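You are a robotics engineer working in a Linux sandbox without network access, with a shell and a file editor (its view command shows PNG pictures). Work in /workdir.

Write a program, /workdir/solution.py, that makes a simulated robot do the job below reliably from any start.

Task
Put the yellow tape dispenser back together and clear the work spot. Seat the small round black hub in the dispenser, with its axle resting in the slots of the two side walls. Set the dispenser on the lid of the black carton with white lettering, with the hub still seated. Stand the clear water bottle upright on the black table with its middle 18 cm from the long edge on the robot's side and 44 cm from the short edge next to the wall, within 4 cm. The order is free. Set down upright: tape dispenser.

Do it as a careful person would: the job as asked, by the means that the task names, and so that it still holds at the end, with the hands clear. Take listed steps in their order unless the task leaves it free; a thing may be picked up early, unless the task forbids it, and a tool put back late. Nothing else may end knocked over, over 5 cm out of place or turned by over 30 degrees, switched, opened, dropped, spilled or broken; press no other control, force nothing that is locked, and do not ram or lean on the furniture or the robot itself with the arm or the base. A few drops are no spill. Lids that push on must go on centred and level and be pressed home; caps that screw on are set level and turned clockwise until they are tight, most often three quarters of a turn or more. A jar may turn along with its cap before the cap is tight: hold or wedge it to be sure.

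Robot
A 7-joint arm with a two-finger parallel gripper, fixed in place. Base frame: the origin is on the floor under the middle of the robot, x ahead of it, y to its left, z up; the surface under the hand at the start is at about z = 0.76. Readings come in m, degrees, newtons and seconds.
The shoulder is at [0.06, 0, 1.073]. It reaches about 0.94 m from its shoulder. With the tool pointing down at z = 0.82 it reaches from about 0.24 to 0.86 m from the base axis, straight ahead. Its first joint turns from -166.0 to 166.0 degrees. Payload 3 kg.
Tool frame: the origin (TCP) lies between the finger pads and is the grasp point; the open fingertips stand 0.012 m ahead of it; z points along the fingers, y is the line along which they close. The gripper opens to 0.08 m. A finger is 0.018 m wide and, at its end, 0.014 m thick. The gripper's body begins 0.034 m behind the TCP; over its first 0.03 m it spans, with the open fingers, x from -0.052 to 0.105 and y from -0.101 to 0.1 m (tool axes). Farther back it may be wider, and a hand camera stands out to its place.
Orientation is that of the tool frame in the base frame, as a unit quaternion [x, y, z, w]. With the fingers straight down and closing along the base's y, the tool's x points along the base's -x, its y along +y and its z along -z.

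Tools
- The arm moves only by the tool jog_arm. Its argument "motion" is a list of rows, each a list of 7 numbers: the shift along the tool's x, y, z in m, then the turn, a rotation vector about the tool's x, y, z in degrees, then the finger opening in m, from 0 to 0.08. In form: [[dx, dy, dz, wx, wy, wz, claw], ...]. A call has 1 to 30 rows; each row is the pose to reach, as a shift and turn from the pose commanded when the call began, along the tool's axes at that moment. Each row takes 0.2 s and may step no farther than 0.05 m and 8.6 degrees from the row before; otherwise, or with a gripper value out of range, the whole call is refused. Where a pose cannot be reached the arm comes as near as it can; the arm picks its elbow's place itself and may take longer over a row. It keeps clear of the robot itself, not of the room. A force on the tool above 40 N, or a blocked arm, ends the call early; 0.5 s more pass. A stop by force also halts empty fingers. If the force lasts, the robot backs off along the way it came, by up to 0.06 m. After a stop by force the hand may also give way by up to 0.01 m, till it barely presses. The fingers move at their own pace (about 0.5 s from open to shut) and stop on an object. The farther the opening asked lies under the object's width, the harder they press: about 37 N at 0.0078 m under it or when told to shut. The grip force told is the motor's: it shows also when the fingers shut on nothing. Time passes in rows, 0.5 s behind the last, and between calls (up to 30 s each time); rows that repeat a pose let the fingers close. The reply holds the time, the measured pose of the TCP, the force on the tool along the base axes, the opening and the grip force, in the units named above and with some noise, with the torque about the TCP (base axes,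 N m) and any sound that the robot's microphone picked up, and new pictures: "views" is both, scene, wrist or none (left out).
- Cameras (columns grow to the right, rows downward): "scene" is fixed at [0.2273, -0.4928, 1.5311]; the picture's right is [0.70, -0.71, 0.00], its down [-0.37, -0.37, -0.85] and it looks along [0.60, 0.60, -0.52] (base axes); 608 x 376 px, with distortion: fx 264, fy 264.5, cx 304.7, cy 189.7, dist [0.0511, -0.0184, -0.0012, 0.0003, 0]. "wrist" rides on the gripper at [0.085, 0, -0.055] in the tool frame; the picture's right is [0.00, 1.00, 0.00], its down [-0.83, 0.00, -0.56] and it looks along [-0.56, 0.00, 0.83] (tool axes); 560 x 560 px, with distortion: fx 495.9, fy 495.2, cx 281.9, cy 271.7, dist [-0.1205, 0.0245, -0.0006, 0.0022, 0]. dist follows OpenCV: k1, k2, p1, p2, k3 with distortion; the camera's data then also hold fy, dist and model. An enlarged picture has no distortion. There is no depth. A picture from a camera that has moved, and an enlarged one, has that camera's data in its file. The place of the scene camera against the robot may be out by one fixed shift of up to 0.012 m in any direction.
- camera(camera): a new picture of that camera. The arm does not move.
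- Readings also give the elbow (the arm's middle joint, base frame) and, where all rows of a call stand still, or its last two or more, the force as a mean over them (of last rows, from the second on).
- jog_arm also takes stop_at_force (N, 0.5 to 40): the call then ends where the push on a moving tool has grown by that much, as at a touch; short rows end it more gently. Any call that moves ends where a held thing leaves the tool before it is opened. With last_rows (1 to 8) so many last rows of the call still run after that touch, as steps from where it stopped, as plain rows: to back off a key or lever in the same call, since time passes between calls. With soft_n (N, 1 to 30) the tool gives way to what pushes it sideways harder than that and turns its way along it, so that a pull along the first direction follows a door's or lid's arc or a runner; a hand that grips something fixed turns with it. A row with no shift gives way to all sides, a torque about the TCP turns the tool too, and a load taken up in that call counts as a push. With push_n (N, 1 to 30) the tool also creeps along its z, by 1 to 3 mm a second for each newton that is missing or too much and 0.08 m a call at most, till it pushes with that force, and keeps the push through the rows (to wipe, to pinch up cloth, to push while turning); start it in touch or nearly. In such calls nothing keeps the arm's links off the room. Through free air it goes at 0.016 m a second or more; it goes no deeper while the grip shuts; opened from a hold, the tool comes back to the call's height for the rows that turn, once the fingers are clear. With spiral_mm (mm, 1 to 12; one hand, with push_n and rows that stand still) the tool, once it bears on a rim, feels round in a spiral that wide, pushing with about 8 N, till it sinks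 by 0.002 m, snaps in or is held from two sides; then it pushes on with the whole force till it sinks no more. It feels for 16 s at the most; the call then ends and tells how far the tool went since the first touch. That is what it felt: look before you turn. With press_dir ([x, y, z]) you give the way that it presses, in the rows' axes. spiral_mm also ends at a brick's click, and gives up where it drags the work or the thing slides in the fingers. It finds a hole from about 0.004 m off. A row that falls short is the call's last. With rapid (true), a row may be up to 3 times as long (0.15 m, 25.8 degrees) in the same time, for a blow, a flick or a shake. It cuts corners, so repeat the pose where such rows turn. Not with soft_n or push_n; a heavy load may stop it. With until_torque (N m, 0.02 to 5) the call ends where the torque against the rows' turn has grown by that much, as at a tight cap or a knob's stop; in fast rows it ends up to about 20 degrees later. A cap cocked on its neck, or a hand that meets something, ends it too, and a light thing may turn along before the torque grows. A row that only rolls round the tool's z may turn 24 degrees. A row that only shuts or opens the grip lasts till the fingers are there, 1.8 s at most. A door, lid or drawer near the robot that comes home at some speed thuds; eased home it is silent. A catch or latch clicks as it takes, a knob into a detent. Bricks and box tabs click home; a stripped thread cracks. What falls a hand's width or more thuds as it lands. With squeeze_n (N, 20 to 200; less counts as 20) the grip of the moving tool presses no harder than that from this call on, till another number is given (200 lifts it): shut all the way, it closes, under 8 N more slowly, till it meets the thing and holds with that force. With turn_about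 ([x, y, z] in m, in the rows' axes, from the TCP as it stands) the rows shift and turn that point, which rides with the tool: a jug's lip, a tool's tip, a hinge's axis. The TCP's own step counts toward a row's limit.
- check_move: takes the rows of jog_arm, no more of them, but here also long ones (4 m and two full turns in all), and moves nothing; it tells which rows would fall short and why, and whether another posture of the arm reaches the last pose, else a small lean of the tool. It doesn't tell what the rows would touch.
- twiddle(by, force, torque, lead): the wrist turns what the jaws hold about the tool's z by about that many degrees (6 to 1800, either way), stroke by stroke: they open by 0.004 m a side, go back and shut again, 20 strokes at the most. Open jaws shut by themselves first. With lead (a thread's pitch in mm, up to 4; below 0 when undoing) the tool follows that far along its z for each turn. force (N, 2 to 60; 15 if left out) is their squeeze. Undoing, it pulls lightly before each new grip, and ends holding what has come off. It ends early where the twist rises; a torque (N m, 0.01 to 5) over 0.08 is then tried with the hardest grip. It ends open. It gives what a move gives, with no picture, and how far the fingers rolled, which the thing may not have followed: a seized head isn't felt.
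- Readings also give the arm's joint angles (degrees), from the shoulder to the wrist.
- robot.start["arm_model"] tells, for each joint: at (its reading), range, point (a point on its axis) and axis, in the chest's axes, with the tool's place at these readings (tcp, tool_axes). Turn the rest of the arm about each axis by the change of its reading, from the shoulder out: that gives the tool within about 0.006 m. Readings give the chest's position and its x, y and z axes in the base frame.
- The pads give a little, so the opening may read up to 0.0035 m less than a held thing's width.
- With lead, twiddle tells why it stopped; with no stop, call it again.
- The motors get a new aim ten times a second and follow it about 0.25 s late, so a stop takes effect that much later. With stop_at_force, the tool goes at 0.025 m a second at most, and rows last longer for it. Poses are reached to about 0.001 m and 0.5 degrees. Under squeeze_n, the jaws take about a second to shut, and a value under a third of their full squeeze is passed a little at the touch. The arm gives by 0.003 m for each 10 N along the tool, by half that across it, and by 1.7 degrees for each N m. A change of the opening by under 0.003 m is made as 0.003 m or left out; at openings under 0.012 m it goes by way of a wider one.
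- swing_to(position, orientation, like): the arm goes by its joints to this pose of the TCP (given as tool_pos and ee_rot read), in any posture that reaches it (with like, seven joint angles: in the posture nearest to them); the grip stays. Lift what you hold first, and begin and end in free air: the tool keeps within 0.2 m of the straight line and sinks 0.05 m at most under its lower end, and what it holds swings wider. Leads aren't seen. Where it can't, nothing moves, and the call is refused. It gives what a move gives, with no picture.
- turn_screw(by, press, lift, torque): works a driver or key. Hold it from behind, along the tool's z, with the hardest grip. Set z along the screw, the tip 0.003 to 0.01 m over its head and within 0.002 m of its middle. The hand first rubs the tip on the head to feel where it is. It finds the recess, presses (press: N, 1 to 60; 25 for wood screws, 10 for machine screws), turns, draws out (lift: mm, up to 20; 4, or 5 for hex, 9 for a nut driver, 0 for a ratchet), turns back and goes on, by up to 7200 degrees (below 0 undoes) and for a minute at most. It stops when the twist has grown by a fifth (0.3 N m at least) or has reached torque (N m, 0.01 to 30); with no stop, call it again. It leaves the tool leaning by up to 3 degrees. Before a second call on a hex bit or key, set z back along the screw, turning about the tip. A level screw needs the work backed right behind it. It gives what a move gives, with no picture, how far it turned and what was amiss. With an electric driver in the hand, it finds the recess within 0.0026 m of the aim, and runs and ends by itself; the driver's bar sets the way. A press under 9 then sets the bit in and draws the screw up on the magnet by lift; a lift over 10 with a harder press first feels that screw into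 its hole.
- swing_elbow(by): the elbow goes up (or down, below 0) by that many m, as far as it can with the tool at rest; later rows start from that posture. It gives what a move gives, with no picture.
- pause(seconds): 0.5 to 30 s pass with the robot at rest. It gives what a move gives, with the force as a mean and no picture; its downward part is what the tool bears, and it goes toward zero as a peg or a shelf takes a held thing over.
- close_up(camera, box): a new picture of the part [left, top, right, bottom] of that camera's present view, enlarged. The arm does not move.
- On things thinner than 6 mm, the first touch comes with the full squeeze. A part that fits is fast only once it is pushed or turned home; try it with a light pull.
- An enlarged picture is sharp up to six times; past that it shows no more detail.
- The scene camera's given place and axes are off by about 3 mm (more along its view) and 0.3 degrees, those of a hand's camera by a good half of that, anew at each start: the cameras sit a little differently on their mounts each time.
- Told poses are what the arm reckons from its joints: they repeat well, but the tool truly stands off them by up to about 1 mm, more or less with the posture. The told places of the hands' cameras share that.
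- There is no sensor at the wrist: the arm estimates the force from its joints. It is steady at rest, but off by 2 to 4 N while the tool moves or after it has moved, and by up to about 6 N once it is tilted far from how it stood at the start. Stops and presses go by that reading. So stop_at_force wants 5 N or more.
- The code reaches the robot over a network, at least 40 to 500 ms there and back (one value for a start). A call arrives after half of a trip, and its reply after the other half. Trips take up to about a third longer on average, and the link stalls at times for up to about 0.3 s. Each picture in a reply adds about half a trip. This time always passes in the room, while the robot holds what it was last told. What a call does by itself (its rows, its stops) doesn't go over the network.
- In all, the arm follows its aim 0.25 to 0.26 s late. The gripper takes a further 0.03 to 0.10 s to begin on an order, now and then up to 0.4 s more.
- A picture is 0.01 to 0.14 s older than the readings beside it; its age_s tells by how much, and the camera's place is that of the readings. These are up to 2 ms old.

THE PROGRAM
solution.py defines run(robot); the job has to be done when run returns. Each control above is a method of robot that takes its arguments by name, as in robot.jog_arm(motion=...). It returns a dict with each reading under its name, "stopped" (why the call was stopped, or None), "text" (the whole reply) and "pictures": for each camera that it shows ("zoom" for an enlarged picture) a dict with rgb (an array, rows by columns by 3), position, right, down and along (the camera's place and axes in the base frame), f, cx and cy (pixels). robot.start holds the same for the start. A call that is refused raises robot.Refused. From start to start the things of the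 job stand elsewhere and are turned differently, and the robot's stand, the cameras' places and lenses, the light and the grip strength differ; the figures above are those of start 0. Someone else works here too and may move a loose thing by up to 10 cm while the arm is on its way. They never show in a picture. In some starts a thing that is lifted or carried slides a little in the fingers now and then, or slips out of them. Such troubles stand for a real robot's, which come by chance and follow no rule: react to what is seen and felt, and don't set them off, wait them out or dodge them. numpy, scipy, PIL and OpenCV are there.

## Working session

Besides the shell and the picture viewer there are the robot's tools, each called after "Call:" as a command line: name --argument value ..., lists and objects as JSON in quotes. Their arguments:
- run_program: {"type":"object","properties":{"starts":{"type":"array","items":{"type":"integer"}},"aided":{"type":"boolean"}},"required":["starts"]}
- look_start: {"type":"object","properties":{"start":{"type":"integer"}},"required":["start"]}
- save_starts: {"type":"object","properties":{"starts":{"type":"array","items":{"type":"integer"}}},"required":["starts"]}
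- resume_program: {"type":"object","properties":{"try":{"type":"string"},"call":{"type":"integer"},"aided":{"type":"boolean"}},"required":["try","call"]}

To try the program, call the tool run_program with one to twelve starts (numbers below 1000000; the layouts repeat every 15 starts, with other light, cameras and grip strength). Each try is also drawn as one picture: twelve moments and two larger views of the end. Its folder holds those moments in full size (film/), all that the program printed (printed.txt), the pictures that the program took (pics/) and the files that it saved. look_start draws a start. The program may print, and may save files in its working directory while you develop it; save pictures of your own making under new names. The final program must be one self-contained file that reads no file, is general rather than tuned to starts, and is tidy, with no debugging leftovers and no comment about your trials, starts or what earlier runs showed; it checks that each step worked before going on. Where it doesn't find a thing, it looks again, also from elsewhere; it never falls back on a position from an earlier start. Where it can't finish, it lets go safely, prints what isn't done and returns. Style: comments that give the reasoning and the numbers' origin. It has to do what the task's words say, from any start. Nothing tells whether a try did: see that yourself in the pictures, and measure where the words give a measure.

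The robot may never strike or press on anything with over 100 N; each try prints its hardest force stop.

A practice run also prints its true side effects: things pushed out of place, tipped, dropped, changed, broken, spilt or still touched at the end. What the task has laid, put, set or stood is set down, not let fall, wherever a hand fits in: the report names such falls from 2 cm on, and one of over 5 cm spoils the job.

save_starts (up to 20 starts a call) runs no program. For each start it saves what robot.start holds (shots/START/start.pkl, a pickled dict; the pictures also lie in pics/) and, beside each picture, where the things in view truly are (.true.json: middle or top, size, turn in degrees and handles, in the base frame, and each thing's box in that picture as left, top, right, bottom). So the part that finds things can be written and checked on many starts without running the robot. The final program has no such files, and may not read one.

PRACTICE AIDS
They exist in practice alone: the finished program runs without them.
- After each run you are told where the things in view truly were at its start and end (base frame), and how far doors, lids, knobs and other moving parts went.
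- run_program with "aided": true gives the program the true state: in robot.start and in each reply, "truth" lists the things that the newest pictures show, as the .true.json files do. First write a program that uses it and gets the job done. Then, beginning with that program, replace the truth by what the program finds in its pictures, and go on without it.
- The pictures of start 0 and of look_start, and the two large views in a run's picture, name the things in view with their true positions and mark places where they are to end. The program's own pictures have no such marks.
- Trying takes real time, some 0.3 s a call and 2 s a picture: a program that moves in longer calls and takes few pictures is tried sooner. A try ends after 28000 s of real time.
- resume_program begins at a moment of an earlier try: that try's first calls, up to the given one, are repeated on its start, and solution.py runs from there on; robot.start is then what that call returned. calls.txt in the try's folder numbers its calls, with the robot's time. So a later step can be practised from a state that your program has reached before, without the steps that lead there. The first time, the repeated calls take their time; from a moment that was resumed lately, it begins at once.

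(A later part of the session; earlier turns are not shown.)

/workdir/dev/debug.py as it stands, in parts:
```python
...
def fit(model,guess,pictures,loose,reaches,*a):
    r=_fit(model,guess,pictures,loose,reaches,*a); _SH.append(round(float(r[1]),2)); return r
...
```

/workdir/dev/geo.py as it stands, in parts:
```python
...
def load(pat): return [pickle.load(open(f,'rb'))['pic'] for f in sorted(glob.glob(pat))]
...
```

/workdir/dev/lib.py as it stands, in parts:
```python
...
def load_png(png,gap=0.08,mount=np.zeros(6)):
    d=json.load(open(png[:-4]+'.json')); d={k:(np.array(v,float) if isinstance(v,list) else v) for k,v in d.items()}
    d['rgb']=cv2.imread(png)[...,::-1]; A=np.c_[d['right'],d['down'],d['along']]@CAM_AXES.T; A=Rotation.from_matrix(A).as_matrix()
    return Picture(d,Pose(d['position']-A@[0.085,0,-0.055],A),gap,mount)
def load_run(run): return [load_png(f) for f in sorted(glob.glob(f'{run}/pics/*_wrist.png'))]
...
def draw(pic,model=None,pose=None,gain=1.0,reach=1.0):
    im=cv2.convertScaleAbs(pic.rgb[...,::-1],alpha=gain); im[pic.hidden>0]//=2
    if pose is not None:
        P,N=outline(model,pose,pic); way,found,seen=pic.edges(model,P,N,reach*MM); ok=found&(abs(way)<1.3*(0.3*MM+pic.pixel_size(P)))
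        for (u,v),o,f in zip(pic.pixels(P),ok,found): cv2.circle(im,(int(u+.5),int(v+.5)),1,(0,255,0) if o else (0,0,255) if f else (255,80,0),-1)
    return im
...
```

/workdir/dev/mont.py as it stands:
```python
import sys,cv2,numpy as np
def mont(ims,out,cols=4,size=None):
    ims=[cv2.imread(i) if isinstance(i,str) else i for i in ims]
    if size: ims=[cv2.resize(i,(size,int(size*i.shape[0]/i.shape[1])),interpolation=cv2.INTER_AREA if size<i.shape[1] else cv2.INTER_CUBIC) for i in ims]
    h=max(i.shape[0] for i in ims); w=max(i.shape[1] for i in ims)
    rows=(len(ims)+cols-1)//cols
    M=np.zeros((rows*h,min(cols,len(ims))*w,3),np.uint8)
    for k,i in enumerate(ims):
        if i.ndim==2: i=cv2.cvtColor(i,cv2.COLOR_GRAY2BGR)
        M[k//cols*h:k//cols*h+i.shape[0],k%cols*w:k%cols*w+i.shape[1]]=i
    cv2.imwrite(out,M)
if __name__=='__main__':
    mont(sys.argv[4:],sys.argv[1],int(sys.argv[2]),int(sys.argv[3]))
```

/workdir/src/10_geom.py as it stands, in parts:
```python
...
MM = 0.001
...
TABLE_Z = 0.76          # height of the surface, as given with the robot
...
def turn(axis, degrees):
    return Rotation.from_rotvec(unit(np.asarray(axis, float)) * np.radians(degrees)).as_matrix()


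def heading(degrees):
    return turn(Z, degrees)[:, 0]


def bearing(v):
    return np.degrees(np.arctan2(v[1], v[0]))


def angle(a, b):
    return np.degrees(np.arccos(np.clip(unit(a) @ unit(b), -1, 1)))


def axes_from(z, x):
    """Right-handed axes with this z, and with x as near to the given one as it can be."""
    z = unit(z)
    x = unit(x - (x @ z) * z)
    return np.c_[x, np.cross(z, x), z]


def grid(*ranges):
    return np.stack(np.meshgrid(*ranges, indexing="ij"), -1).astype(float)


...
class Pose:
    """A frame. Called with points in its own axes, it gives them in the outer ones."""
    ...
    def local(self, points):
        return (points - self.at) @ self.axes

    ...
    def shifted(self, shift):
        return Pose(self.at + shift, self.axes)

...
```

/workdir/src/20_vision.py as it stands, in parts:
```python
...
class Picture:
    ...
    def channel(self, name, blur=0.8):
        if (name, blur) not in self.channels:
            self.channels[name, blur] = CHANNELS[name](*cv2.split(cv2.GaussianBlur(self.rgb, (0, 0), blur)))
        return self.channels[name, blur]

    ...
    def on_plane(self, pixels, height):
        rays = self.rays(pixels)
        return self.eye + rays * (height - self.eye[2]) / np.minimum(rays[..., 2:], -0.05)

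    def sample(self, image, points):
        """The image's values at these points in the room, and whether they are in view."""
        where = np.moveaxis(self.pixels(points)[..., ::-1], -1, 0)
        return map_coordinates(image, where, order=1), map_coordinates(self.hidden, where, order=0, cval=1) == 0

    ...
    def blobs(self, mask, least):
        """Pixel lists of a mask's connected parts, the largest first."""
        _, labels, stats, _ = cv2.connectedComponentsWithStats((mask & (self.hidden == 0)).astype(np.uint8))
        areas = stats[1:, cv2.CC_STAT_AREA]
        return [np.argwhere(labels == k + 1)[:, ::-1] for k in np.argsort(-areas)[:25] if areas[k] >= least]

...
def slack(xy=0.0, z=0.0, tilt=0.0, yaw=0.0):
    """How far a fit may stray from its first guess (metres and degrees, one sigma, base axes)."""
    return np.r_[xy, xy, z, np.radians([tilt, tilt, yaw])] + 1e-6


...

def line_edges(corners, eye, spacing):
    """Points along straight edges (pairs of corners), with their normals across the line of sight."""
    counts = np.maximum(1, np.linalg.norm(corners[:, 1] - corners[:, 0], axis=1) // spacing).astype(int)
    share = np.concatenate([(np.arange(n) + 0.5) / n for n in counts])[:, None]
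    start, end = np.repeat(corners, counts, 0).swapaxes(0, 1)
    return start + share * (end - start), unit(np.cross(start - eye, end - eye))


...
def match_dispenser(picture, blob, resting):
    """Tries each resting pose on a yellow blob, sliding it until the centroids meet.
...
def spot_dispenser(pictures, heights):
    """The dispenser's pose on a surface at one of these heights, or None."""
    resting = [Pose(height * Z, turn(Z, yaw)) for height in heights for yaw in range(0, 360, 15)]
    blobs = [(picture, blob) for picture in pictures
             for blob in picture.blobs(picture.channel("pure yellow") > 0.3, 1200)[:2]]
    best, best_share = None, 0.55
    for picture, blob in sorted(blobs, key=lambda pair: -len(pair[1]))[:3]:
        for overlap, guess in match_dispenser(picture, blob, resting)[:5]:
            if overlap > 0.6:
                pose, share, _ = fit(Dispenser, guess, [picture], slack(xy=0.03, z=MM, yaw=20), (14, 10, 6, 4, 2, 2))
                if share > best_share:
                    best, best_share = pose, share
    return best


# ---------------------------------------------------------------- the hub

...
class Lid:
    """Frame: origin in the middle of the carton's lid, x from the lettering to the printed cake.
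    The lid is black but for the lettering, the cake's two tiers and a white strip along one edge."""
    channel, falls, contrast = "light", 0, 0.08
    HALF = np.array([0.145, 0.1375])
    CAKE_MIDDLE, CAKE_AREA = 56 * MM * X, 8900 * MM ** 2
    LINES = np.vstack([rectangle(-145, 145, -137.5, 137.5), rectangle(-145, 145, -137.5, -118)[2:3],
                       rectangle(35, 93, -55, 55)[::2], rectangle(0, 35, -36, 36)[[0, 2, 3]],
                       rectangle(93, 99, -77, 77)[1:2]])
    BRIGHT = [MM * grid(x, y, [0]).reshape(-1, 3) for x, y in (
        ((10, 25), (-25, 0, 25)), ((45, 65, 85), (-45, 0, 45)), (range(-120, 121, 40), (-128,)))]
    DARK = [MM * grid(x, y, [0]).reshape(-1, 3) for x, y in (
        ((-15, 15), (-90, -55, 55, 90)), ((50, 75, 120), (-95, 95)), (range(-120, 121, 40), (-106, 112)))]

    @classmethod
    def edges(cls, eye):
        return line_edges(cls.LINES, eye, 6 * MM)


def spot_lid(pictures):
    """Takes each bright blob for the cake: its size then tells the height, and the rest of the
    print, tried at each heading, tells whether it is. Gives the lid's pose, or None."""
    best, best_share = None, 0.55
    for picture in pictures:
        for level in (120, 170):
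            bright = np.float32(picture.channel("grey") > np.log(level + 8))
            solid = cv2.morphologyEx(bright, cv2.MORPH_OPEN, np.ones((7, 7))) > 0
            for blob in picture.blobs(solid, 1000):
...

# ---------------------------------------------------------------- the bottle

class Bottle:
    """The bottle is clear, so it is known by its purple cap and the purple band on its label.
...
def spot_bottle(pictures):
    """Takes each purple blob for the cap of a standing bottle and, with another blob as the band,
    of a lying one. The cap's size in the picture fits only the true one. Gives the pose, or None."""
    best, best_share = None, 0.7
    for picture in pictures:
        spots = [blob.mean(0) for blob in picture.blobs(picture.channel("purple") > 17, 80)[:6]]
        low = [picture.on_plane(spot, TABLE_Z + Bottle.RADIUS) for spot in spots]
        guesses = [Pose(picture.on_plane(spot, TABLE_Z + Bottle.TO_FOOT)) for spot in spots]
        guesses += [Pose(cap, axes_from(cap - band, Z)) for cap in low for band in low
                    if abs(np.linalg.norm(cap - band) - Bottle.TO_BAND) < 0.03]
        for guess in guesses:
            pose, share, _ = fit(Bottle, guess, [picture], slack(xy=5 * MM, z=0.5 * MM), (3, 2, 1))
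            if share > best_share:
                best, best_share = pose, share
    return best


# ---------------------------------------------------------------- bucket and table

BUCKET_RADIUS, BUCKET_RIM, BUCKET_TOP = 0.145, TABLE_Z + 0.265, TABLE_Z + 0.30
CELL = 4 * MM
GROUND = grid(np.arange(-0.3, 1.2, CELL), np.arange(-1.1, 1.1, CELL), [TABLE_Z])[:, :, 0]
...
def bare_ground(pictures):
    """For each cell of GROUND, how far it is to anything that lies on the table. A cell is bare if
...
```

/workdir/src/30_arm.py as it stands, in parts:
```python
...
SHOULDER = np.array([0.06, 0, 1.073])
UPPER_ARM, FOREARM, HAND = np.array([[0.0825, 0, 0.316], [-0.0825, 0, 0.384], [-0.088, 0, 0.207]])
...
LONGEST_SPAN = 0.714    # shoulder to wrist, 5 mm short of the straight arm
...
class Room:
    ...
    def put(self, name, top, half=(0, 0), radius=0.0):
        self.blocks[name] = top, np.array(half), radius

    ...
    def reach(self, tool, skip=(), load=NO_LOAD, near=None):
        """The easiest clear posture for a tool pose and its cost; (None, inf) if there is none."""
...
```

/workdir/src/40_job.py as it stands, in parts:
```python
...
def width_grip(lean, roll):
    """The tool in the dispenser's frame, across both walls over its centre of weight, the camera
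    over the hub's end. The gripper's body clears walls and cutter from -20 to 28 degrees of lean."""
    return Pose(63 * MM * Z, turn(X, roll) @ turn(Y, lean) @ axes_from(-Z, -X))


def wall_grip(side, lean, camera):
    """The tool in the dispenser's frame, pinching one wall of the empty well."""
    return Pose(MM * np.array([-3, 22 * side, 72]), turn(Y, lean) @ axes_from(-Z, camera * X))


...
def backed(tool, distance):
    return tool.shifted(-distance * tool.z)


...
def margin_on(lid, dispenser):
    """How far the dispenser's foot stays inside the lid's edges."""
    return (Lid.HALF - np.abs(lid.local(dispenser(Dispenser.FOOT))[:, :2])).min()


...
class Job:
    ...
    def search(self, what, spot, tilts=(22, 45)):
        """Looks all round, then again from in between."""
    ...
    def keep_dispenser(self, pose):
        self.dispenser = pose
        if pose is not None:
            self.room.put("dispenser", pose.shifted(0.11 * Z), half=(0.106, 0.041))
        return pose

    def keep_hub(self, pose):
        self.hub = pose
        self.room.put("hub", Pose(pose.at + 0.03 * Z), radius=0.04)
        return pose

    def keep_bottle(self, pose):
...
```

```bash
cd /workdir && ls shots | tr '\n' ' '; python3 - <<'E'
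import json,glob
for s in range(15):
    T={}
    for f in glob.glob(f'/workdir/shots/{s}/pics/*.true.json'):
        d=json.load(open(f)); d=d if isinstance(d,list) else d.get('things',d)
        for t in d: T[t['name']]=t
    g=lambda n:T[n].get('centre',T[n].get('top')) if n in T else None
    print(s,g('tape hub'),T['tape hub']['yaw'] if 'tape hub' in T else None,g('tape dispenser'),g('carton top'),g('water bottle'))
E
grep -v '^  ' runs/016_start33/log.txt | cut -c1-170 | sed -n '12,32p'; grep -v '^  ' runs/016_start35/log.txt | cut -c1-170 | head -30; tail -3 runs/016_start34/log.txt
```

```text
0 1 10 11 12 13 14 2 3 4 5 6 7 8 9 0 [0.565, -0.065, 0.781] 120.0 [0.795, -0.095, 0.811] None [0.722, 0.361, 0.878]
1 [0.565, -0.115, 0.781] 120.0 [0.843, 0.099, 0.811] [0.719, 0.498, 1.034] [0.722, 0.311, 0.878]
2 [0.565, -0.165, 0.781] 120.0 [0.948, -0.049, 0.811] [0.719, 0.448, 1.034] [0.722, 0.261, 0.878]
3 [0.354, -0.445, 0.781] 75.0 [0.648, -0.637, 0.811] [0.896, -0.121, 1.034] [0.765, -0.255, 0.878]
4 [0.615, -0.065, 0.781] 120.0 [0.891, -0.069, 0.811] [0.769, 0.548, 1.034] [0.772, 0.361, 0.878]
5 [0.565, -0.015, 0.781] 120.0 [0.876, 0.024, 0.811] [0.719, 0.598, 1.034] [0.722, 0.411, 0.878]
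6 [0.565, -0.165, 0.781] 120.0 [0.873, 0.135, 0.811] [0.719, 0.448, 1.034] [0.722, 0.261, 0.878]
7 [0.615, -0.015, 0.781] 120.0 [0.894, 0.193, 0.811] [0.769, 0.598, 1.034] [0.772, 0.411, 0.878]
8 [0.565, -0.115, 0.781] 120.0 [0.85, 0.151, 0.811] [0.719, 0.498, 1.034] [0.722, 0.311, 0.878]
9 [0.565, -0.165, 0.781] 120.0 [0.909, -0.08, 0.811] [0.719, 0.448, 1.034] [0.722, 0.261, 0.878]
10 [0.565, -0.115, 0.781] 120.0 [0.896, 0.192, 0.811] [0.719, 0.498, 1.034] [0.722, 0.311, 0.878]
11 [0.389, -0.481, 0.781] 75.0 [0.521, -0.618, 0.811] [0.931, -0.156, 1.034] [0.801, -0.291, 0.878]
12 [0.615, -0.065, 0.781] 120.0 [0.898, -0.059, 0.811] [0.769, 0.548, 1.034] [0.772, 0.361, 0.878]
13 [0.565, -0.015, 0.781] 120.0 [0.843, 0.169, 0.811] [0.719, 0.598, 1.034] [0.722, 0.411, 0.878]
14 [0.565, -0.015, 0.781] 120.0 [0.877, 0.022, 0.811] [0.719, 0.598, 1.034] [0.722, 0.411, 0.878]
[  81.8 #54]   feel False  | q[-47  68   1  49  -6  48 -75] gap 0.0448 F[ 1.5 -1.3 -1.8] z 0.8304
[  81.8 #54]   approach [ 647.4 -636.8  759.8] az-148.4 zt0.0@-120  
[  86.3 #57]   clasp None  | q[-47  63   1  58  -6  45 -74] gap 0.0141 F[-1.  -0.7  1. ] z 0.8356
[ 100.1 #62]    stopped: stopped in row 9: the force on the tool changed by as much as was asked; the commanded pose now lies on the ro [-0.6, -0.3, -8.2] 0.0137
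[ 101.2 #63]   feel True  | q[-58  24 -21 128  16  31  -9] gap 0.0137 F[-0.4  0.5 -7.6] z 0.8355
[ 105.7 #66]   bring_to_work_spot None  
[ 108.1 #68]   find_dispenser [ 134.7 -533.   760. ] az97.8 zt0.0@135 | true [0.134, -0.535, 0.811] -172.0 0  shares[0.96, 0.96, 0.68, 0.67, 0.1]
[ 110.8 #70]   find_hub [ 353.9 -444.8  781.1] az0.0 zt13.1@-16 | true [0.354, -0.446, 0.781] 75.0 13  shares[0.93, 0.93, 0.93]
[ 110.8 #70] > seat_hub
[ 130.4 #86]   feel False  | q[-82  31  18 129  84  34  37] gap 0.0802 F[ 0.7  0.2 -0.1] z 0.7855 shares[0.96, 0.95]
[ 130.4 #86]   approach [ 353.9 -445.1  781.6] az-0.0 zt12.6@-15  
[ 133.5 #88]   clasp None  | q[-82  31  18 129  84  34  37] gap 0.0741 F[0.8 0.2 0. ] z 0.7855
[ 143.5 #93]   hub_in_hand [-2.   0.3  5.3] az89.7 zt121.2@-0   shares[0.98, 0.98, 0.98]
[ 143.5 #93]   refit Dispenser [ 134.3 -533.9  760.2] az97.7 zt0.0@168 shares[0.92]
[ 146.3 #95]   hub_in_hand [-2.1  0.6  5.1] az89.6 zt121.2@-0   shares[0.98, 0.98, 0.81]
[ 146.3 #95]   refit Dispenser [ 134.2 -533.8  760.2] az97.6 zt0.0@173 shares[1.0]
[ 146.3 #95]   aim_at_slots [ 134.4 -568.2  835.9] az-172.7 zt148.8@7 | true [0.134, -0.535, 0.811] -172.0 0  shares[0.94]
[ 158.4 #103]    stopped: stopped in row 24: the force on the tool changed by as much as was asked; the commanded pose now lies on the r [1.2, 1.5, 0.7] 0.0741
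[ 159.5 #104]   feel True  | q[ -99   28   11  118   39   45 -127] gap 0.0741 F[ 2.1 -0.4  0.4] z 0.8394
[ 163.3 #107]   seat_hub None  
[ 168.6 #110]   find_dispenser [ 133.1 -533.6  760.3] az96.8 zt0.0@121 | true [0.133, -0.535, 0.811] -173.0 0  shares[0.96, 0.96, 0.59, 0.62]
[   0.0 #0] > survey
[  56.6 #30]   find_lid [ 721.7  595.7 1035.1] az-0.1 zt0.0@133 | true [0.719, 0.598, 1.034] 90.0 None  shares[0.13, 0.2, 0.13, 0.96, 0.53, 0.9]
[  56.6 #30]   survey None  
[  56.6 #30] > calibrate
[  64.1 #33]   find_hub [565.4 -17.5 781.1] az0.0 zt13.8@31 | true [0.565, -0.015, 0.781] 120.0 13  shares[0.94, 0.93, 0.95]
[  81.2 #41]   calibrate None   shares[0.96, 0.99, 0.95, 0.95, 0.94, 0.95]
[  90.6 #45]   find_dispenser [875.8  22.6 760.4] az-105.8 zt0.0@-164 | true [0.876, 0.024, 0.811] -16.0 0  shares[0.95, 0.51, 0.27, 0.95, 0.32]
[  95.9 #48]   find_hub [564.8 -15.2 781.2] az-1.4 zt13.0@30 | true [0.565, -0.015, 0.781] 120.0 13  shares[0.96, 0.96, 0.96]
[  95.9 #48] > seat_hub
[ 118.7 #63]   feel False  | q[-28  31  14 128  66  46  42] gap 0.0799 F[-1.3 -0.6 -0.2] z 0.7850 shares[0.97, 0.95]
[ 118.7 #63]   approach [564.7 -15.4 781.2] az-1.4 zt12.8@30  
[ 122.4 #65]   clasp None  | q[-28  31  14 128  66  46  42] gap 0.0736 F[-1.3 -0.6 -0.2] z 0.7850
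[ 130.2 #69]   hub_in_hand [-0.7 -0.1  5.4] az89.8 zt121.7@-0   shares[0.97, 0.97, 0.97]
[ 130.2 #69]   refit Dispenser [875.8  22.9 760.6] az-106.1 zt0.0@81 shares[0.84]
[ 133.7 #71]   hub_in_hand [-0.5  0.1  6.7] az90.0 zt119.8@-0   shares[0.97, 0.97, 0.97]
[ 133.7 #71]   refit Dispenser [875.7  22.5 760.6] az-105.4 zt0.0@78 shares[0.99]
[ 133.7 #71]   aim_at_slots [880.7  55.9 838.8] az164.4 zt150.2@-16 | true [0.876, 0.024, 0.811] -16.0 0  shares[0.89]
[ 149.3 #79]    stopped: stopped in row 25: the force on the tool changed by as much as was asked; the commanded pose now lies on the r [-1.0, 0.7, 1.4] 0.0736
[ 150.8 #80]   feel True  | q[  8  57  -5  75 -17  21  36] gap 0.0736 F[ 0.5  1.2 -0.2] z 0.8403
[ 155.6 #83]   seat_hub None  
[ 160.3 #86]   find_dispenser [875.   23.1 760.6] az-105.1 zt0.0@-123 | true [0.875, 0.024, 0.811] -15.0 0  shares[0.2, 0.88, 0.12, 0.13, 0.27]
[ 164.0 #88]   hub_is_seated True | true [0.883, 0.056, 0.833] -105.0 90  shares[0.82, 0.98]
[ 164.0 #88] > bring_to_lid
[ 170.3 #91]   find_lid [ 717.4  595.2 1036.4] az0.4 zt0.0@132 | true [0.719, 0.598, 1.034] 90.0 None  shares[0.29, 0.64]
[ 170.3 #91] !! SETBACK no way is found to bring the dispenser onto the lid
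[ 170.3 #91] > recover
[ 177.0 #95] !! SETBACK the arm did not get where it was sent
[ 177.0 #95] Traceback (most recent call last):
<run_path>.Setback: no way is found to bring the dispenser onto the lid

<run_path>.Setback: the arm did not get where it was sent

[  56.2 #34] end mount [0. 0. 0.] [0. 0. 0.] goal [0.448 0.202 0.76 ]
```

```bash
cd /workdir && cat > /tmp/a.py <<'E'
import sys; sys.path.insert(0,'/workdir/dev')
from lib import *
L={31:(.719,.498,0),32:(.719,.448,0),33:(.896,-.121,-45),34:(.769,.548,0),35:(.719,.598,0),36:(.719,.448,0)}
ims=[]
for s,(x,y,a) in L.items():
    true=Pose([x,y,1.034],turn(Z,a)); true=true.shifted(-0.002*true.y); k=0
    for f in sorted(glob.glob(f'runs/016_start{s}/pics/*wrist.png'))[:16]:
        p=load_png(f)
        if p.sample(p.channel('grey'),true.at[None])[1][0]:
            r=spot_lid([p]); print(s,f[-13:],round(np.linalg.norm(p.eye-true.at),2),round(angle(true.at-p.eye,-Z)),r and ((r.at-true.at)*1e3).round(1),r and round(fit(Lid,r,[p],slack(),(2,))[1],2),round(fit(Lid,true,[p],slack(5*MM,2*MM,0,1),(5,3,2,2))[1],2))
            if k<2 and angle(p.camera.z,true.at-p.eye)<8: ims.append(draw(p,Lid,fit(Lid,true,[p],slack(5*MM,2*MM,0,1),(5,3,2,2))[0],1.3,2)); k+=1
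mont(ims[:6],'/tmp/m.png',3,520)
E
python3 /tmp/a.py
```

```text
31 023_wrist.png 0.67 53 [-3.5 -0.3 -4.3] 0.96 0.97
31 026_wrist.png 0.45 46 None None 0.86
31 031_wrist.png 0.67 53 [-3.3 -0.2 -4.2] 0.97 0.98
31 033_wrist.png 0.45 46 [-4.2 -3.7 -0.7] 0.63 0.88
32 000_wrist.png 0.58 53 None None 0.97
32 006_wrist.png 0.64 52 None None 0.89
32 023_wrist.png 0.64 52 [ 0.4  2.3 -0.1] 0.92 0.93
32 026_wrist.png 0.45 45 [-0.5 -1.   1.2] 0.65 0.64
33 000_wrist.png 0.93 67 None None 1.0
33 024_wrist.png 0.68 55 [-2.  -0.1  1.2] 0.93 0.93
33 027_wrist.png 0.45 45 [-0.6 -0.4  0.3] 0.88 0.87
34 000_wrist.png 0.69 57 [-9.8 -3.2  7.1] 0.94 0.96
34 024_wrist.png 0.72 57 [-4.8 -4.7  2.7] 0.98 0.98
34 028_wrist.png 0.46 45 None None 0.86
34 034_wrist.png 0.72 57 [-4.7 -4.2  2.6] 0.98 0.96
34 038_wrist.png 0.46 45 None None 0.88
35 024_wrist.png 0.72 57 [-1.5 -3.3  4. ] 0.97 0.97
35 028_wrist.png 0.46 45 None None 0.8
35 034_wrist.png 0.72 57 [-1.2 -3.6  4.2] 0.96 0.96
35 038_wrist.png 0.46 45 [ 2.7 -0.3  1.1] 0.91 0.9
36 000_wrist.png 0.63 60 [-3.2  0.6  2.2] 0.76 0.77
36 004_wrist.png 0.64 52 None None 0.81
36 022_wrist.png 0.64 52 [-2.9 -0.3  3.5] 0.92 0.93
36 025_wrist.png 0.46 45 [-4.4 -3.3  6.1] 0.64 0.84
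```

View /tmp/m.png

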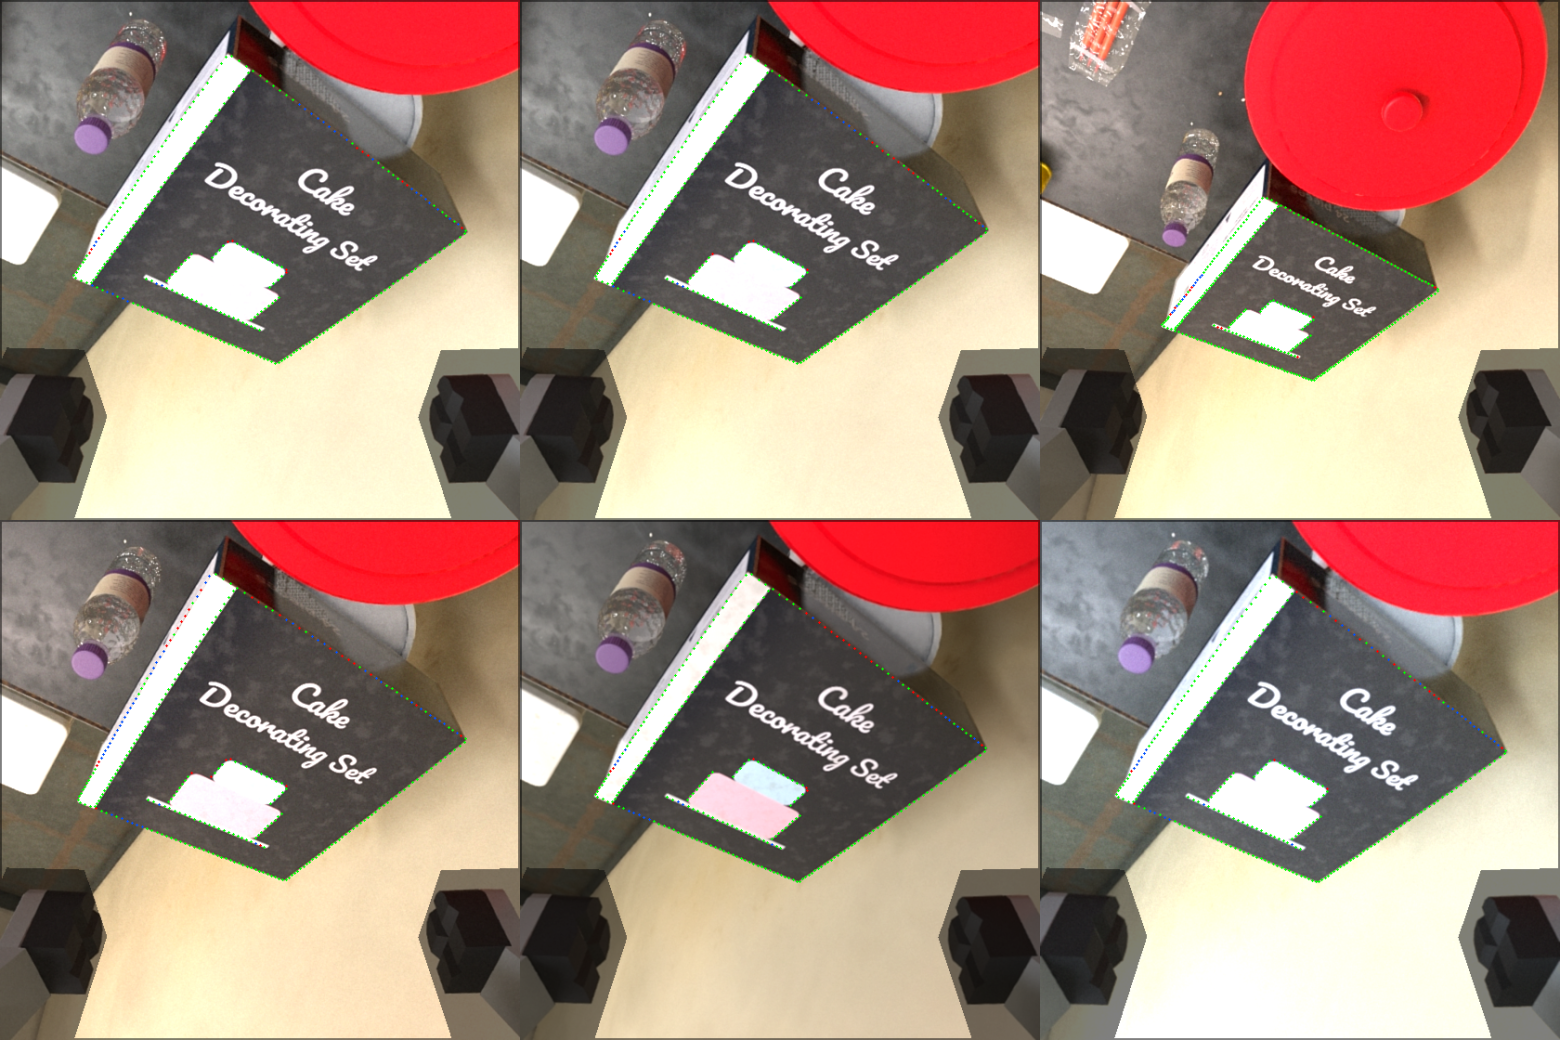

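```bash
cd /workdir && python3 - <<'E'
p='src/20_vision.py'; s=open(p).read()
a=s.index('def spot_lid(pictures):'); b=s.index('# ---------------------------------------------------------------- the bottle')
s=s[:a]+'''def lid_guesses(picture):
    """Takes each bright blob for the cake: its size then tells about how far away it is, and the
    rest of the print, tried at each heading, tells whether it is the cake."""
    for level in (120, 170):
        bright = np.float32(picture.channel("light") > level)
        for blob in picture.blobs(cv2.morphologyEx(bright, cv2.MORPH_OPEN, np.ones((7, 7))) > 0, 800):
            shape = picture.on_plane(cv2.convexHull(blob.astype(np.int32))[:, 0], picture.eye[2] - 1)
            moments = cv2.moments(np.float32(shape[:, :2]))
            area = max(moments["m00"], 1e-6)
            to_cake = np.r_[np.array([moments["m10"], moments["m01"]]) / area - picture.eye[:2], -1]
            for scale in (0.94, 0.97, 1, 1.03, 1.06):
                cake = picture.eye + scale * np.sqrt(Lid.CAKE_AREA / area) * to_cake
                if TABLE_Z < cake[2] < TABLE_Z + 0.45:
                    guesses = [Pose(cake, turn(Z, a)) @ Pose(-Lid.CAKE_MIDDLE) for a in range(0, 360, 4)]
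                    agree = 0
                    for patch, value in Lid.PATCHES:
                        got, seen = picture.sample(bright, np.array([guess(patch) for guess in guesses]))
                        agree += np.where(seen, np.abs(got - value) < 0.5, 0.5).mean(1) / len(Lid.PATCHES)
                    if agree.max() > 0.75:
                        yield guesses[np.flatnonzero(agree == agree.max())[(agree == agree.max()).sum() // 2]]


def spot_lid(pictures):
    """The lid's pose, or None."""
    fits = [fit(Lid, guess, [picture], slack(xy=0.03, z=0.03, yaw=8), (12, 10, 8, 5, 3, 2, 2))
            for picture in pictures for guess in lid_guesses(picture)]
    return best_of(fits, 0.7)


'''+s[b:]
s=s.replace('''    BRIGHT = [MM * grid(x, y, [0]).reshape(-1, 3) for x, y in (
        ((10, 25), (-25, 0, 25)), ((45, 65, 85), (-45, 0, 45)), (range(-120, 121, 40), (-128,)))]
    DARK = [MM * grid(x, y, [0]).reshape(-1, 3) for x, y in (
        ((-15, 15), (-90, -55, 55, 90)), ((50, 75, 120), (-95, 95)), (range(-120, 121, 40), (-106, 112)))]
''','''    # Points that are bright (1) or dark (0): the tiers, the strip, and the black beside each.
    PATCHES = [(MM * grid(x, y, [0]).reshape(-1, 3), value) for x, y, value in (
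        ((10, 25), (-25, 0, 25), 1), ((45, 65, 85), (-45, 0, 45), 1), (range(-120, 121, 40), (-128,), 1),
        ((-15, 15), (-90, -55, 55, 90), 0), ((50, 75, 120), (-95, 95), 0), (range(-120, 121, 40), (-106, 112), 0))]
''')
s=s.replace('''def line_edges(corners''','''def best_of(fits, least_share):
    """The pose of the fit with the largest share, or None if none has enough."""
    pose, share, *_ = max(fits, key=lambda result: result[1], default=(None, 0))
    return pose if share > least_share else None


def line_edges(corners''')
a=s.index('    best, best_share = None, 0.7\n    for picture in pictures:\n        spots'); b=s.index('# ---------------------------------------------------------------- bucket and table')
s=s[:a]+'''    fits = []
    for picture in pictures:
        spots = [blob.mean(0) for blob in picture.blobs(picture.channel("purple") > 17, 80)[:6]]
        low = [picture.on_plane(spot, TABLE_Z + Bottle.RADIUS) for spot in spots]
        guesses = [Pose(picture.on_plane(spot, TABLE_Z + Bottle.TO_FOOT)) for spot in spots]
        guesses += [Pose(cap, axes_from(cap - band, Z)) for cap in low for band in low
                    if abs(np.linalg.norm(cap - band) - Bottle.TO_BAND) < 0.03]
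        fits += [fit(Bottle, guess, [picture], slack(xy=5 * MM, z=0.5 * MM), (3, 2, 1)) for guess in guesses]
    return best_of(fits, 0.7)


'''+s[b:]
a=s.index('    best, best_share = None, 0.55\n    for picture, blob in sorted'); b=s.index('# ---------------------------------------------------------------- the hub')
s=s[:a]+'''    fits = [fit(Dispenser, guess, [picture], slack(xy=0.03, z=MM, yaw=20), (14, 10, 6, 4, 2, 2))
            for picture, blob in sorted(blobs, key=lambda pair: -len(pair[1]))[:3]
            for overlap, guess in match_dispenser(picture, blob, resting)[:5] if overlap > 0.6]
    return best_of(fits, 0.6)


'''+s[b:]
open(p,'w').write(s)
E
cat > /tmp/a.py <<'E'
import sys; sys.path.insert(0,'/workdir/dev')
from lib import *
L={31:(.719,.498,0),32:(.719,.448,0),33:(.896,-.121,-45),34:(.769,.548,0),35:(.719,.598,0),36:(.719,.448,0)}
for s,(x,y,a) in L.items():
    true=Pose([x,y,1.034],turn(Z,a)); true=true.shifted(-0.002*true.y); k=0
    import re
    m=re.search(r'end mount \[(.*?)\] \[(.*?)\]',open(f'runs/016_start{s}/log.txt').read()); M=np.r_[np.array(m[1].split(),float)*1e-3,np.radians(np.array(m[2].split(),float))]
    for f in sorted(glob.glob(f'runs/016_start{s}/pics/*wrist.png'))[:16]:
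        p=load_png(f,mount=M)
        t=time.time(); r=spot_lid([p]); t=time.time()-t
        if r or p.sample(p.channel('grey'),true.at[None])[1][0]:
            q=fit(Lid,true,[p],slack(.03,.03,0,8),(5,3,2,2))
            print(s,f[-13:],round(np.linalg.norm(p.eye-true.at),2),round(angle(true.at-p.eye,-Z)),r and ((r.at-true.at)*1e3).round(1),r and round(fit(Lid,r,[p],slack(),(2,))[1],2),'|',((q[0].at-true.at)*1e3).round(1),round(q[1],2),round(t,1))
E
python3 /tmp/a.py
```

```text
31 023_wrist.png 0.67 53 [-5.5  1.5 -4.7] 0.95 | [-5.   1.6 -5. ] 0.96 0.3
31 026_wrist.png 0.45 45 [-3.  -0.6 -3.1] 0.86 | [-2.6 -0.5 -3.3] 0.87 0.3
31 031_wrist.png 0.67 53 [-5.3  1.5 -4.7] 0.96 | [-4.7  1.6 -5. ] 0.98 0.3
31 033_wrist.png 0.45 45 [-2.8 -0.3 -3. ] 0.89 | [-2.6 -0.3 -3.1] 0.89 0.3
32 000_wrist.png 0.58 53 None None | [-4.5  1.2  3. ] 0.97 0.2
32 006_wrist.png 0.65 52 None None | [-2.4  2.8 -0.2] 0.87 0.1
32 023_wrist.png 0.65 52 [-2.6  1.4  1.9] 0.92 | [-1.6  1.7  1.3] 0.94 0.3
32 026_wrist.png 0.45 45 [-0.4  1.2  0.6] 0.83 | [0.4 1.3 0.1] 0.81 0.2
33 000_wrist.png 0.92 67 None None | [-19.8  -6.1  10.7] 1.0 0.2
33 024_wrist.png 0.68 55 [-1.7  2.1  0.9] 0.92 | [ 0.9  0.6 -0.6] 0.81 0.2
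33 027_wrist.png 0.45 45 [ 0.1  1.1 -0.1] 0.88 | [ 0.5  0.8 -0.4] 0.86 0.2
34 000_wrist.png 0.69 57 [-9.8 -3.2  7.1] 0.94 | [-9.3 -3.1  6.7] 0.95 0.4
34 024_wrist.png 0.72 57 [-4.8 -4.7  2.7] 0.98 | [-3.7 -4.2  2.1] 0.98 0.3
34 028_wrist.png 0.46 45 [-2.2 -3.6  1.4] 0.87 | [-1.5 -3.4  1. ] 0.86 0.3
34 034_wrist.png 0.72 57 [-4.6 -4.2  2.6] 0.98 | [-3.1 -3.6  1.7] 0.98 0.3
34 038_wrist.png 0.46 45 [-2.5 -3.3  1.8] 0.89 | [-1.7 -3.2  1.3] 0.88 0.3
35 024_wrist.png 0.72 57 [-5.  -0.9  3.5] 0.97 | [-4.2 -0.5  2.9] 0.98 0.4
35 028_wrist.png 0.46 45 [-0.2  0.6  1. ] 0.82 | [-0.2  0.6  0.9] 0.82 0.2
35 034_wrist.png 0.72 57 [-4.8 -1.3  3.7] 0.95 | [-4.3 -1.1  3.4] 0.96 0.4
35 038_wrist.png 0.46 45 [-0.8  0.5  1.4] 0.91 | [-0.4  0.7  1. ] 0.9 0.3
36 000_wrist.png 0.63 60 [-3.4 -0.4 -0. ] 0.78 | [-2.4 -0.4 -0.1] 0.89 0.3
36 004_wrist.png 0.64 52 None None | [-1.4  1.1 -1.8] 0.81 0.1
36 022_wrist.png 0.64 52 [-1.8 -0.9  0.9] 0.93 | [ 0.1 -0.4 -0.2] 0.84 0.4
36 025_wrist.png 0.45 45 [-0.2 -0.1  0.2] 0.87 | [ 0.5  0.  -0.3] 0.84 0.2
```

```bash
cd /workdir && python3 - <<'E'
p='src/40_job.py'; s=open(p).read()
def rep(a,b):
    global s
    assert s.count(a)>=1,(a,s.count(a)); s=s.replace(a,b)
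rep('''    """The tool in the dispenser's frame, across both walls over its centre of weight, the camera
    over the hub's end. The gripper's body clears walls and cutter from -20 to 28 degrees of lean."""
    return Pose(63 * MM * Z, turn(X, roll) @ turn(Y, lean) @ axes_from(-Z, -X))''',
'''    """The tool in the dispenser's frame, across both walls, the camera over the hub's end. The sides
    taper, so the pads bear with their lowest corners, and those have to lie over the centre of weight,
    12 mm ahead of the middle. From 20 degrees of lean on, the cutter forces the hand back from there."""
    along = np.interp(lean, (-20, 0, 8, 20, 28), (16, 17, 11, 6, 1.5))
    return Pose(MM * np.array([along, 0, 63]), turn(X, roll) @ turn(Y, lean) @ axes_from(-Z, -X))''')
rep('np.array([-3, 22 * side, 72])','np.array([4, 22 * side, 70])')
open(p,'w').write(s)
E
cat > dev/plan.py <<'E'
from lib import *
import functools
DISP={0:(.795,-.095,171),1:(.843,.099,-83),2:(.948,-.049,-7),3:(.648,-.637,-58),4:(.891,-.069,-114),5:(.876,.024,-16),6:(.873,.135,-180),7:(.894,.193,-5),8:(.85,.151,-13),9:(.909,-.08,-19),10:(.896,.192,115),11:(.521,-.618,57),12:(.898,-.059,-123),13:(.843,.169,-172),14:(.877,.022,176)}
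HUB={0:(.565,-.065),1:(.565,-.115),2:(.565,-.165),3:(.354,-.445),4:(.615,-.065),5:(.565,-.015),6:(.565,-.165),7:(.615,-.015),8:(.565,-.115),9:(.565,-.165),10:(.565,-.115),11:(.389,-.481),12:(.615,-.065),13:(.565,-.015),14:(.565,-.015)}
def world(k):
    A=turn(Z,-45 if k in (3,11) else 0); return Pose(np.r_[HUB[k],0]-A@[.565,-.065,0],A)
class Stub:
    start=pickle.load(open('/workdir/shots/0/start.pkl','rb'))
    class Refused(Exception): pass
@functools.lru_cache(None)
def bare0():
    return bare_ground(load_run('/workdir/runs/013_start15')[:6])
def make(k):
    W=world(k); j=Job(Stub); r=j.room
    j.edge=W@Pose([.225,0,.76]); r.put('wall',W@Pose([.225,.6355+1.05,3]),half=(9,1)); b=W([.406,.453,0])
    r.put("bucket", Pose(np.r_[b[:2], BUCKET_RIM + 0.015]), radius=BUCKET_RADIUS + 0.005); r.put("knob", Pose(np.r_[b[:2], BUCKET_TOP]), radius=0.03)
    j.lid=W@Pose([.719,.546,1.034]); r.put('carton',j.lid,half=Lid.HALF); j.bottle_goal=W([.405,.1955,.76])
    x,y,a=DISP[k]; j.keep_dispenser(Pose([x,y,.76],turn(Z,a-90))); j.keep_hub(W@Pose([.565,-.065,.7812],turn(heading(120),12.8))); j.keep_bottle(W@Pose([.722,.361,.992]))
    j.bare=map_coordinates(bare0(),np.moveaxis((W.local(GROUND)-GROUND[0,0])[...,:2]/CELL,-1,0),order=1)
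    return j
E
cat > /tmp/a.py <<'E'
import sys; sys.path.insert(0,'/workdir/dev')
from plan import *
for k in (0,1,2,3,4,5,7,11):
    j=make(k); lid=j.lid; out=bearing(lid.at-SHOULDER); print('layout',k,round(np.linalg.norm((lid.at-SHOULDER)[:2]),3))
    for lean in (20,24,28):
        best=[]
        for x,y,yaw in grid(np.arange(-0.09,0.091,0.01),np.arange(-0.088,0.089,0.011),range(0,360,15)).reshape(-1,3):
            pose=lid@Pose([x,y,0],turn(Z,yaw)); m=margin_on(lid,pose)
            if m>0.004 and pose.x@heading(out)<-0.4:
                for roll in (0,-4,4):
                    tool=pose@width_grip(lean,roll)
                    if np.linalg.norm(backed(tool,HAND[2]).at+0.03*Z-SHOULDER)<LONGEST_SPAN-HAND[0]:
                        best.append((-m+abs(roll)*1e-3+max(0,abs(y)-.055),round(m*1e3),round(x*1e3),round(y*1e3),yaw,roll,pose))
        best.sort(key=lambda b:b[0]); res=[]
        for b in best:
            q,c=j.room.reach(b[-1].shifted(.03*Z)@width_grip(lean,b[5]),['dispenser'])
            if q is not None: res.append((b[1:6],round(c,1),q.round().astype(int).tolist()))
            if len(res)>=1 and res[-1][1]<3.5: break
        print('  ',lean,res[:1],res[-1:])
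E
python3 /tmp/a.py | sed 's/np.float64//g'
```

```text
layout 0 0.856
   20 [((41, 0, -55, (180.0), 0), (0.6), [42, 49, -5, 42, -9, 74, -140])] [((41, 0, -55, (180.0), 0), (0.6), [42, 49, -5, 42, -9, 74, -140])]
   24 [((41, 0, -44, (180.0), 0), (0.3), [44, 48, -8, 45, -10, 69, -138])] [((41, 0, -44, (180.0), 0), (0.3), [44, 48, -8, 45, -10, 69, -138])]
   28 [((41, 0, -44, (180.0), 0), (0.1), [44, 44, -6, 53, -15, 62, -135])] [((41, 0, -44, (180.0), 0), (0.1), [44, 44, -6, 53, -15, 62, -135])]
layout 1 0.825
   20 [((41, 0, -44, (180.0), 0), (0.0), [38, 38, -1, 60, -12, 66, -140])] [((41, 0, -44, (180.0), 0), (0.0), [38, 38, -1, 60, -12, 66, -140])]
   24 [((41, 0, -44, (180.0), 0), (0.0), [40, 36, -4, 65, -14, 60, -138])] [((41, 0, -44, (180.0), 0), (0.0), [40, 36, -4, 65, -14, 60, -138])]
   28 [((41, 0, -44, (180.0), 0), (0.0), [40, 34, -3, 69, -18, 55, -135])] [((41, 0, -44, (180.0), 0), (0.0), [40, 34, -3, 69, -18, 55, -135])]
layout 2 0.796
   20 [((41, 0, -44, (180.0), 0), (0.0), [36, 30, -3, 73, -11, 60, -142])] [((41, 0, -44, (180.0), 0), (0.0), [36, 30, -3, 73, -11, 60, -142])]
   24 [((41, 0, -44, (180.0), 0), (0.0), [35, 29, -1, 77, -15, 55, -140])] [((41, 0, -44, (180.0), 0), (0.0), [35, 29, -1, 77, -15, 55, -140])]
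   28 [((41, 0, -44, (180.0), 0), (0.0), [39, 27, -6, 80, -16, 50, -138])] [((41, 0, -44, (180.0), 0), (0.0), [39, 27, -6, 80, -16, 50, -138])]
layout 3 0.844
   20 [((41, 0, -44, (180.0), 0), (0.2), [-4, 46, -8, 47, -7, 71, -142])] [((41, 0, -44, (180.0), 0), (0.2), [-4, 46, -8, 47, -7, 71, -142])]
   24 [((41, 0, -22, (180.0), 0), (0.4), [-4, 48, -6, 44, -11, 69, -140])] [((41, 0, -22, (180.0), 0), (0.4), [-4, 48, -6, 44, -11, 69, -140])]
   28 [((41, 0, -22, (180.0), 0), (0.1), [-4, 44, -4, 52, -16, 62, -136])] [((41, 0, -22, (180.0), 0), (0.1), [-4, 44, -4, 52, -16, 62, -136])]
layout 4 0.895
   20 [((11, -90, -22, (270.0), 4), (2.1), [57, 51, -44, 48, 49, 79, 114])] [((11, -90, -22, (270.0), 4), (2.1), [57, 51, -44, 48, 49, 79, 114])]
   24 [((22, -80, -11, (270.0), 4), (2.7), [55, 55, -46, 41, 56, 79, 114])] [((22, -80, -11, (270.0), 4), (2.7), [55, 55, -46, 41, 56, 79, 114])]
   28 [((24, -80, 0, (270.0), 4), (2.3), [52, 53, -36, 43, 52, 74, 114])] [((24, -80, 0, (270.0), 4), (2.3), [52, 53, -36, 43, 52, 74, 114])]
layout 5 0.889
   20 [((14, -20, -55, (195.0), -4), (0.6), [44, 50, -6, 41, -1, 69, -153])] [((14, -20, -55, (195.0), -4), (0.6), [44, 50, -6, 41, -1, 69, -153])]
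   24 [((22, -80, -11, (270.0), 4), (3.8), [70, 63, -76, 47, 82, 85, 114])] [((21, -20, -55, (180.0), -4), (0.5), [47, 50, -8, 42, -8, 68, -135])]
   28 [((31, -10, -55, (180.0), -4), (0.4), [47, 49, -8, 44, -11, 64, -134])] [((31, -10, -55, (180.0), -4), (0.4), [47, 49, -8, 44, -11, 64, -134])]
layout 7 0.926
   20 [] []
   24 [] []
   28 [((8, -30, -88, (180.0), -4), (0.4), [42, 50, -6, 44, -11, 63, -136])] [((8, -30, -88, (180.0), -4), (0.4), [42, 50, -6, 44, -11, 63, -136])]
layout 11 0.884
   20 [((22, -80, -11, (270.0), 4), (2.0), [3, 50, -32, 44, 40, 78, 114])] [((22, -80, -11, (270.0), 4), (2.0), [3, 50, -32, 44, 40, 78, 114])]
   24 [((24, -80, 0, (270.0), 4), (1.7), [0, 48, -25, 46, 38, 74, 114])] [((24, -80, 0, (270.0), 4), (1.7), [0, 48, -25, 46, 38, 74, 114])]
   28 [((41, 0, -55, (180.0), -4), (0.6), [-9, 51, -5, 42, -10, 62, -142])] [((41, 0, -55, (180.0), -4), (0.6), [-9, 51, -5, 42, -10, 62, -142])]
```

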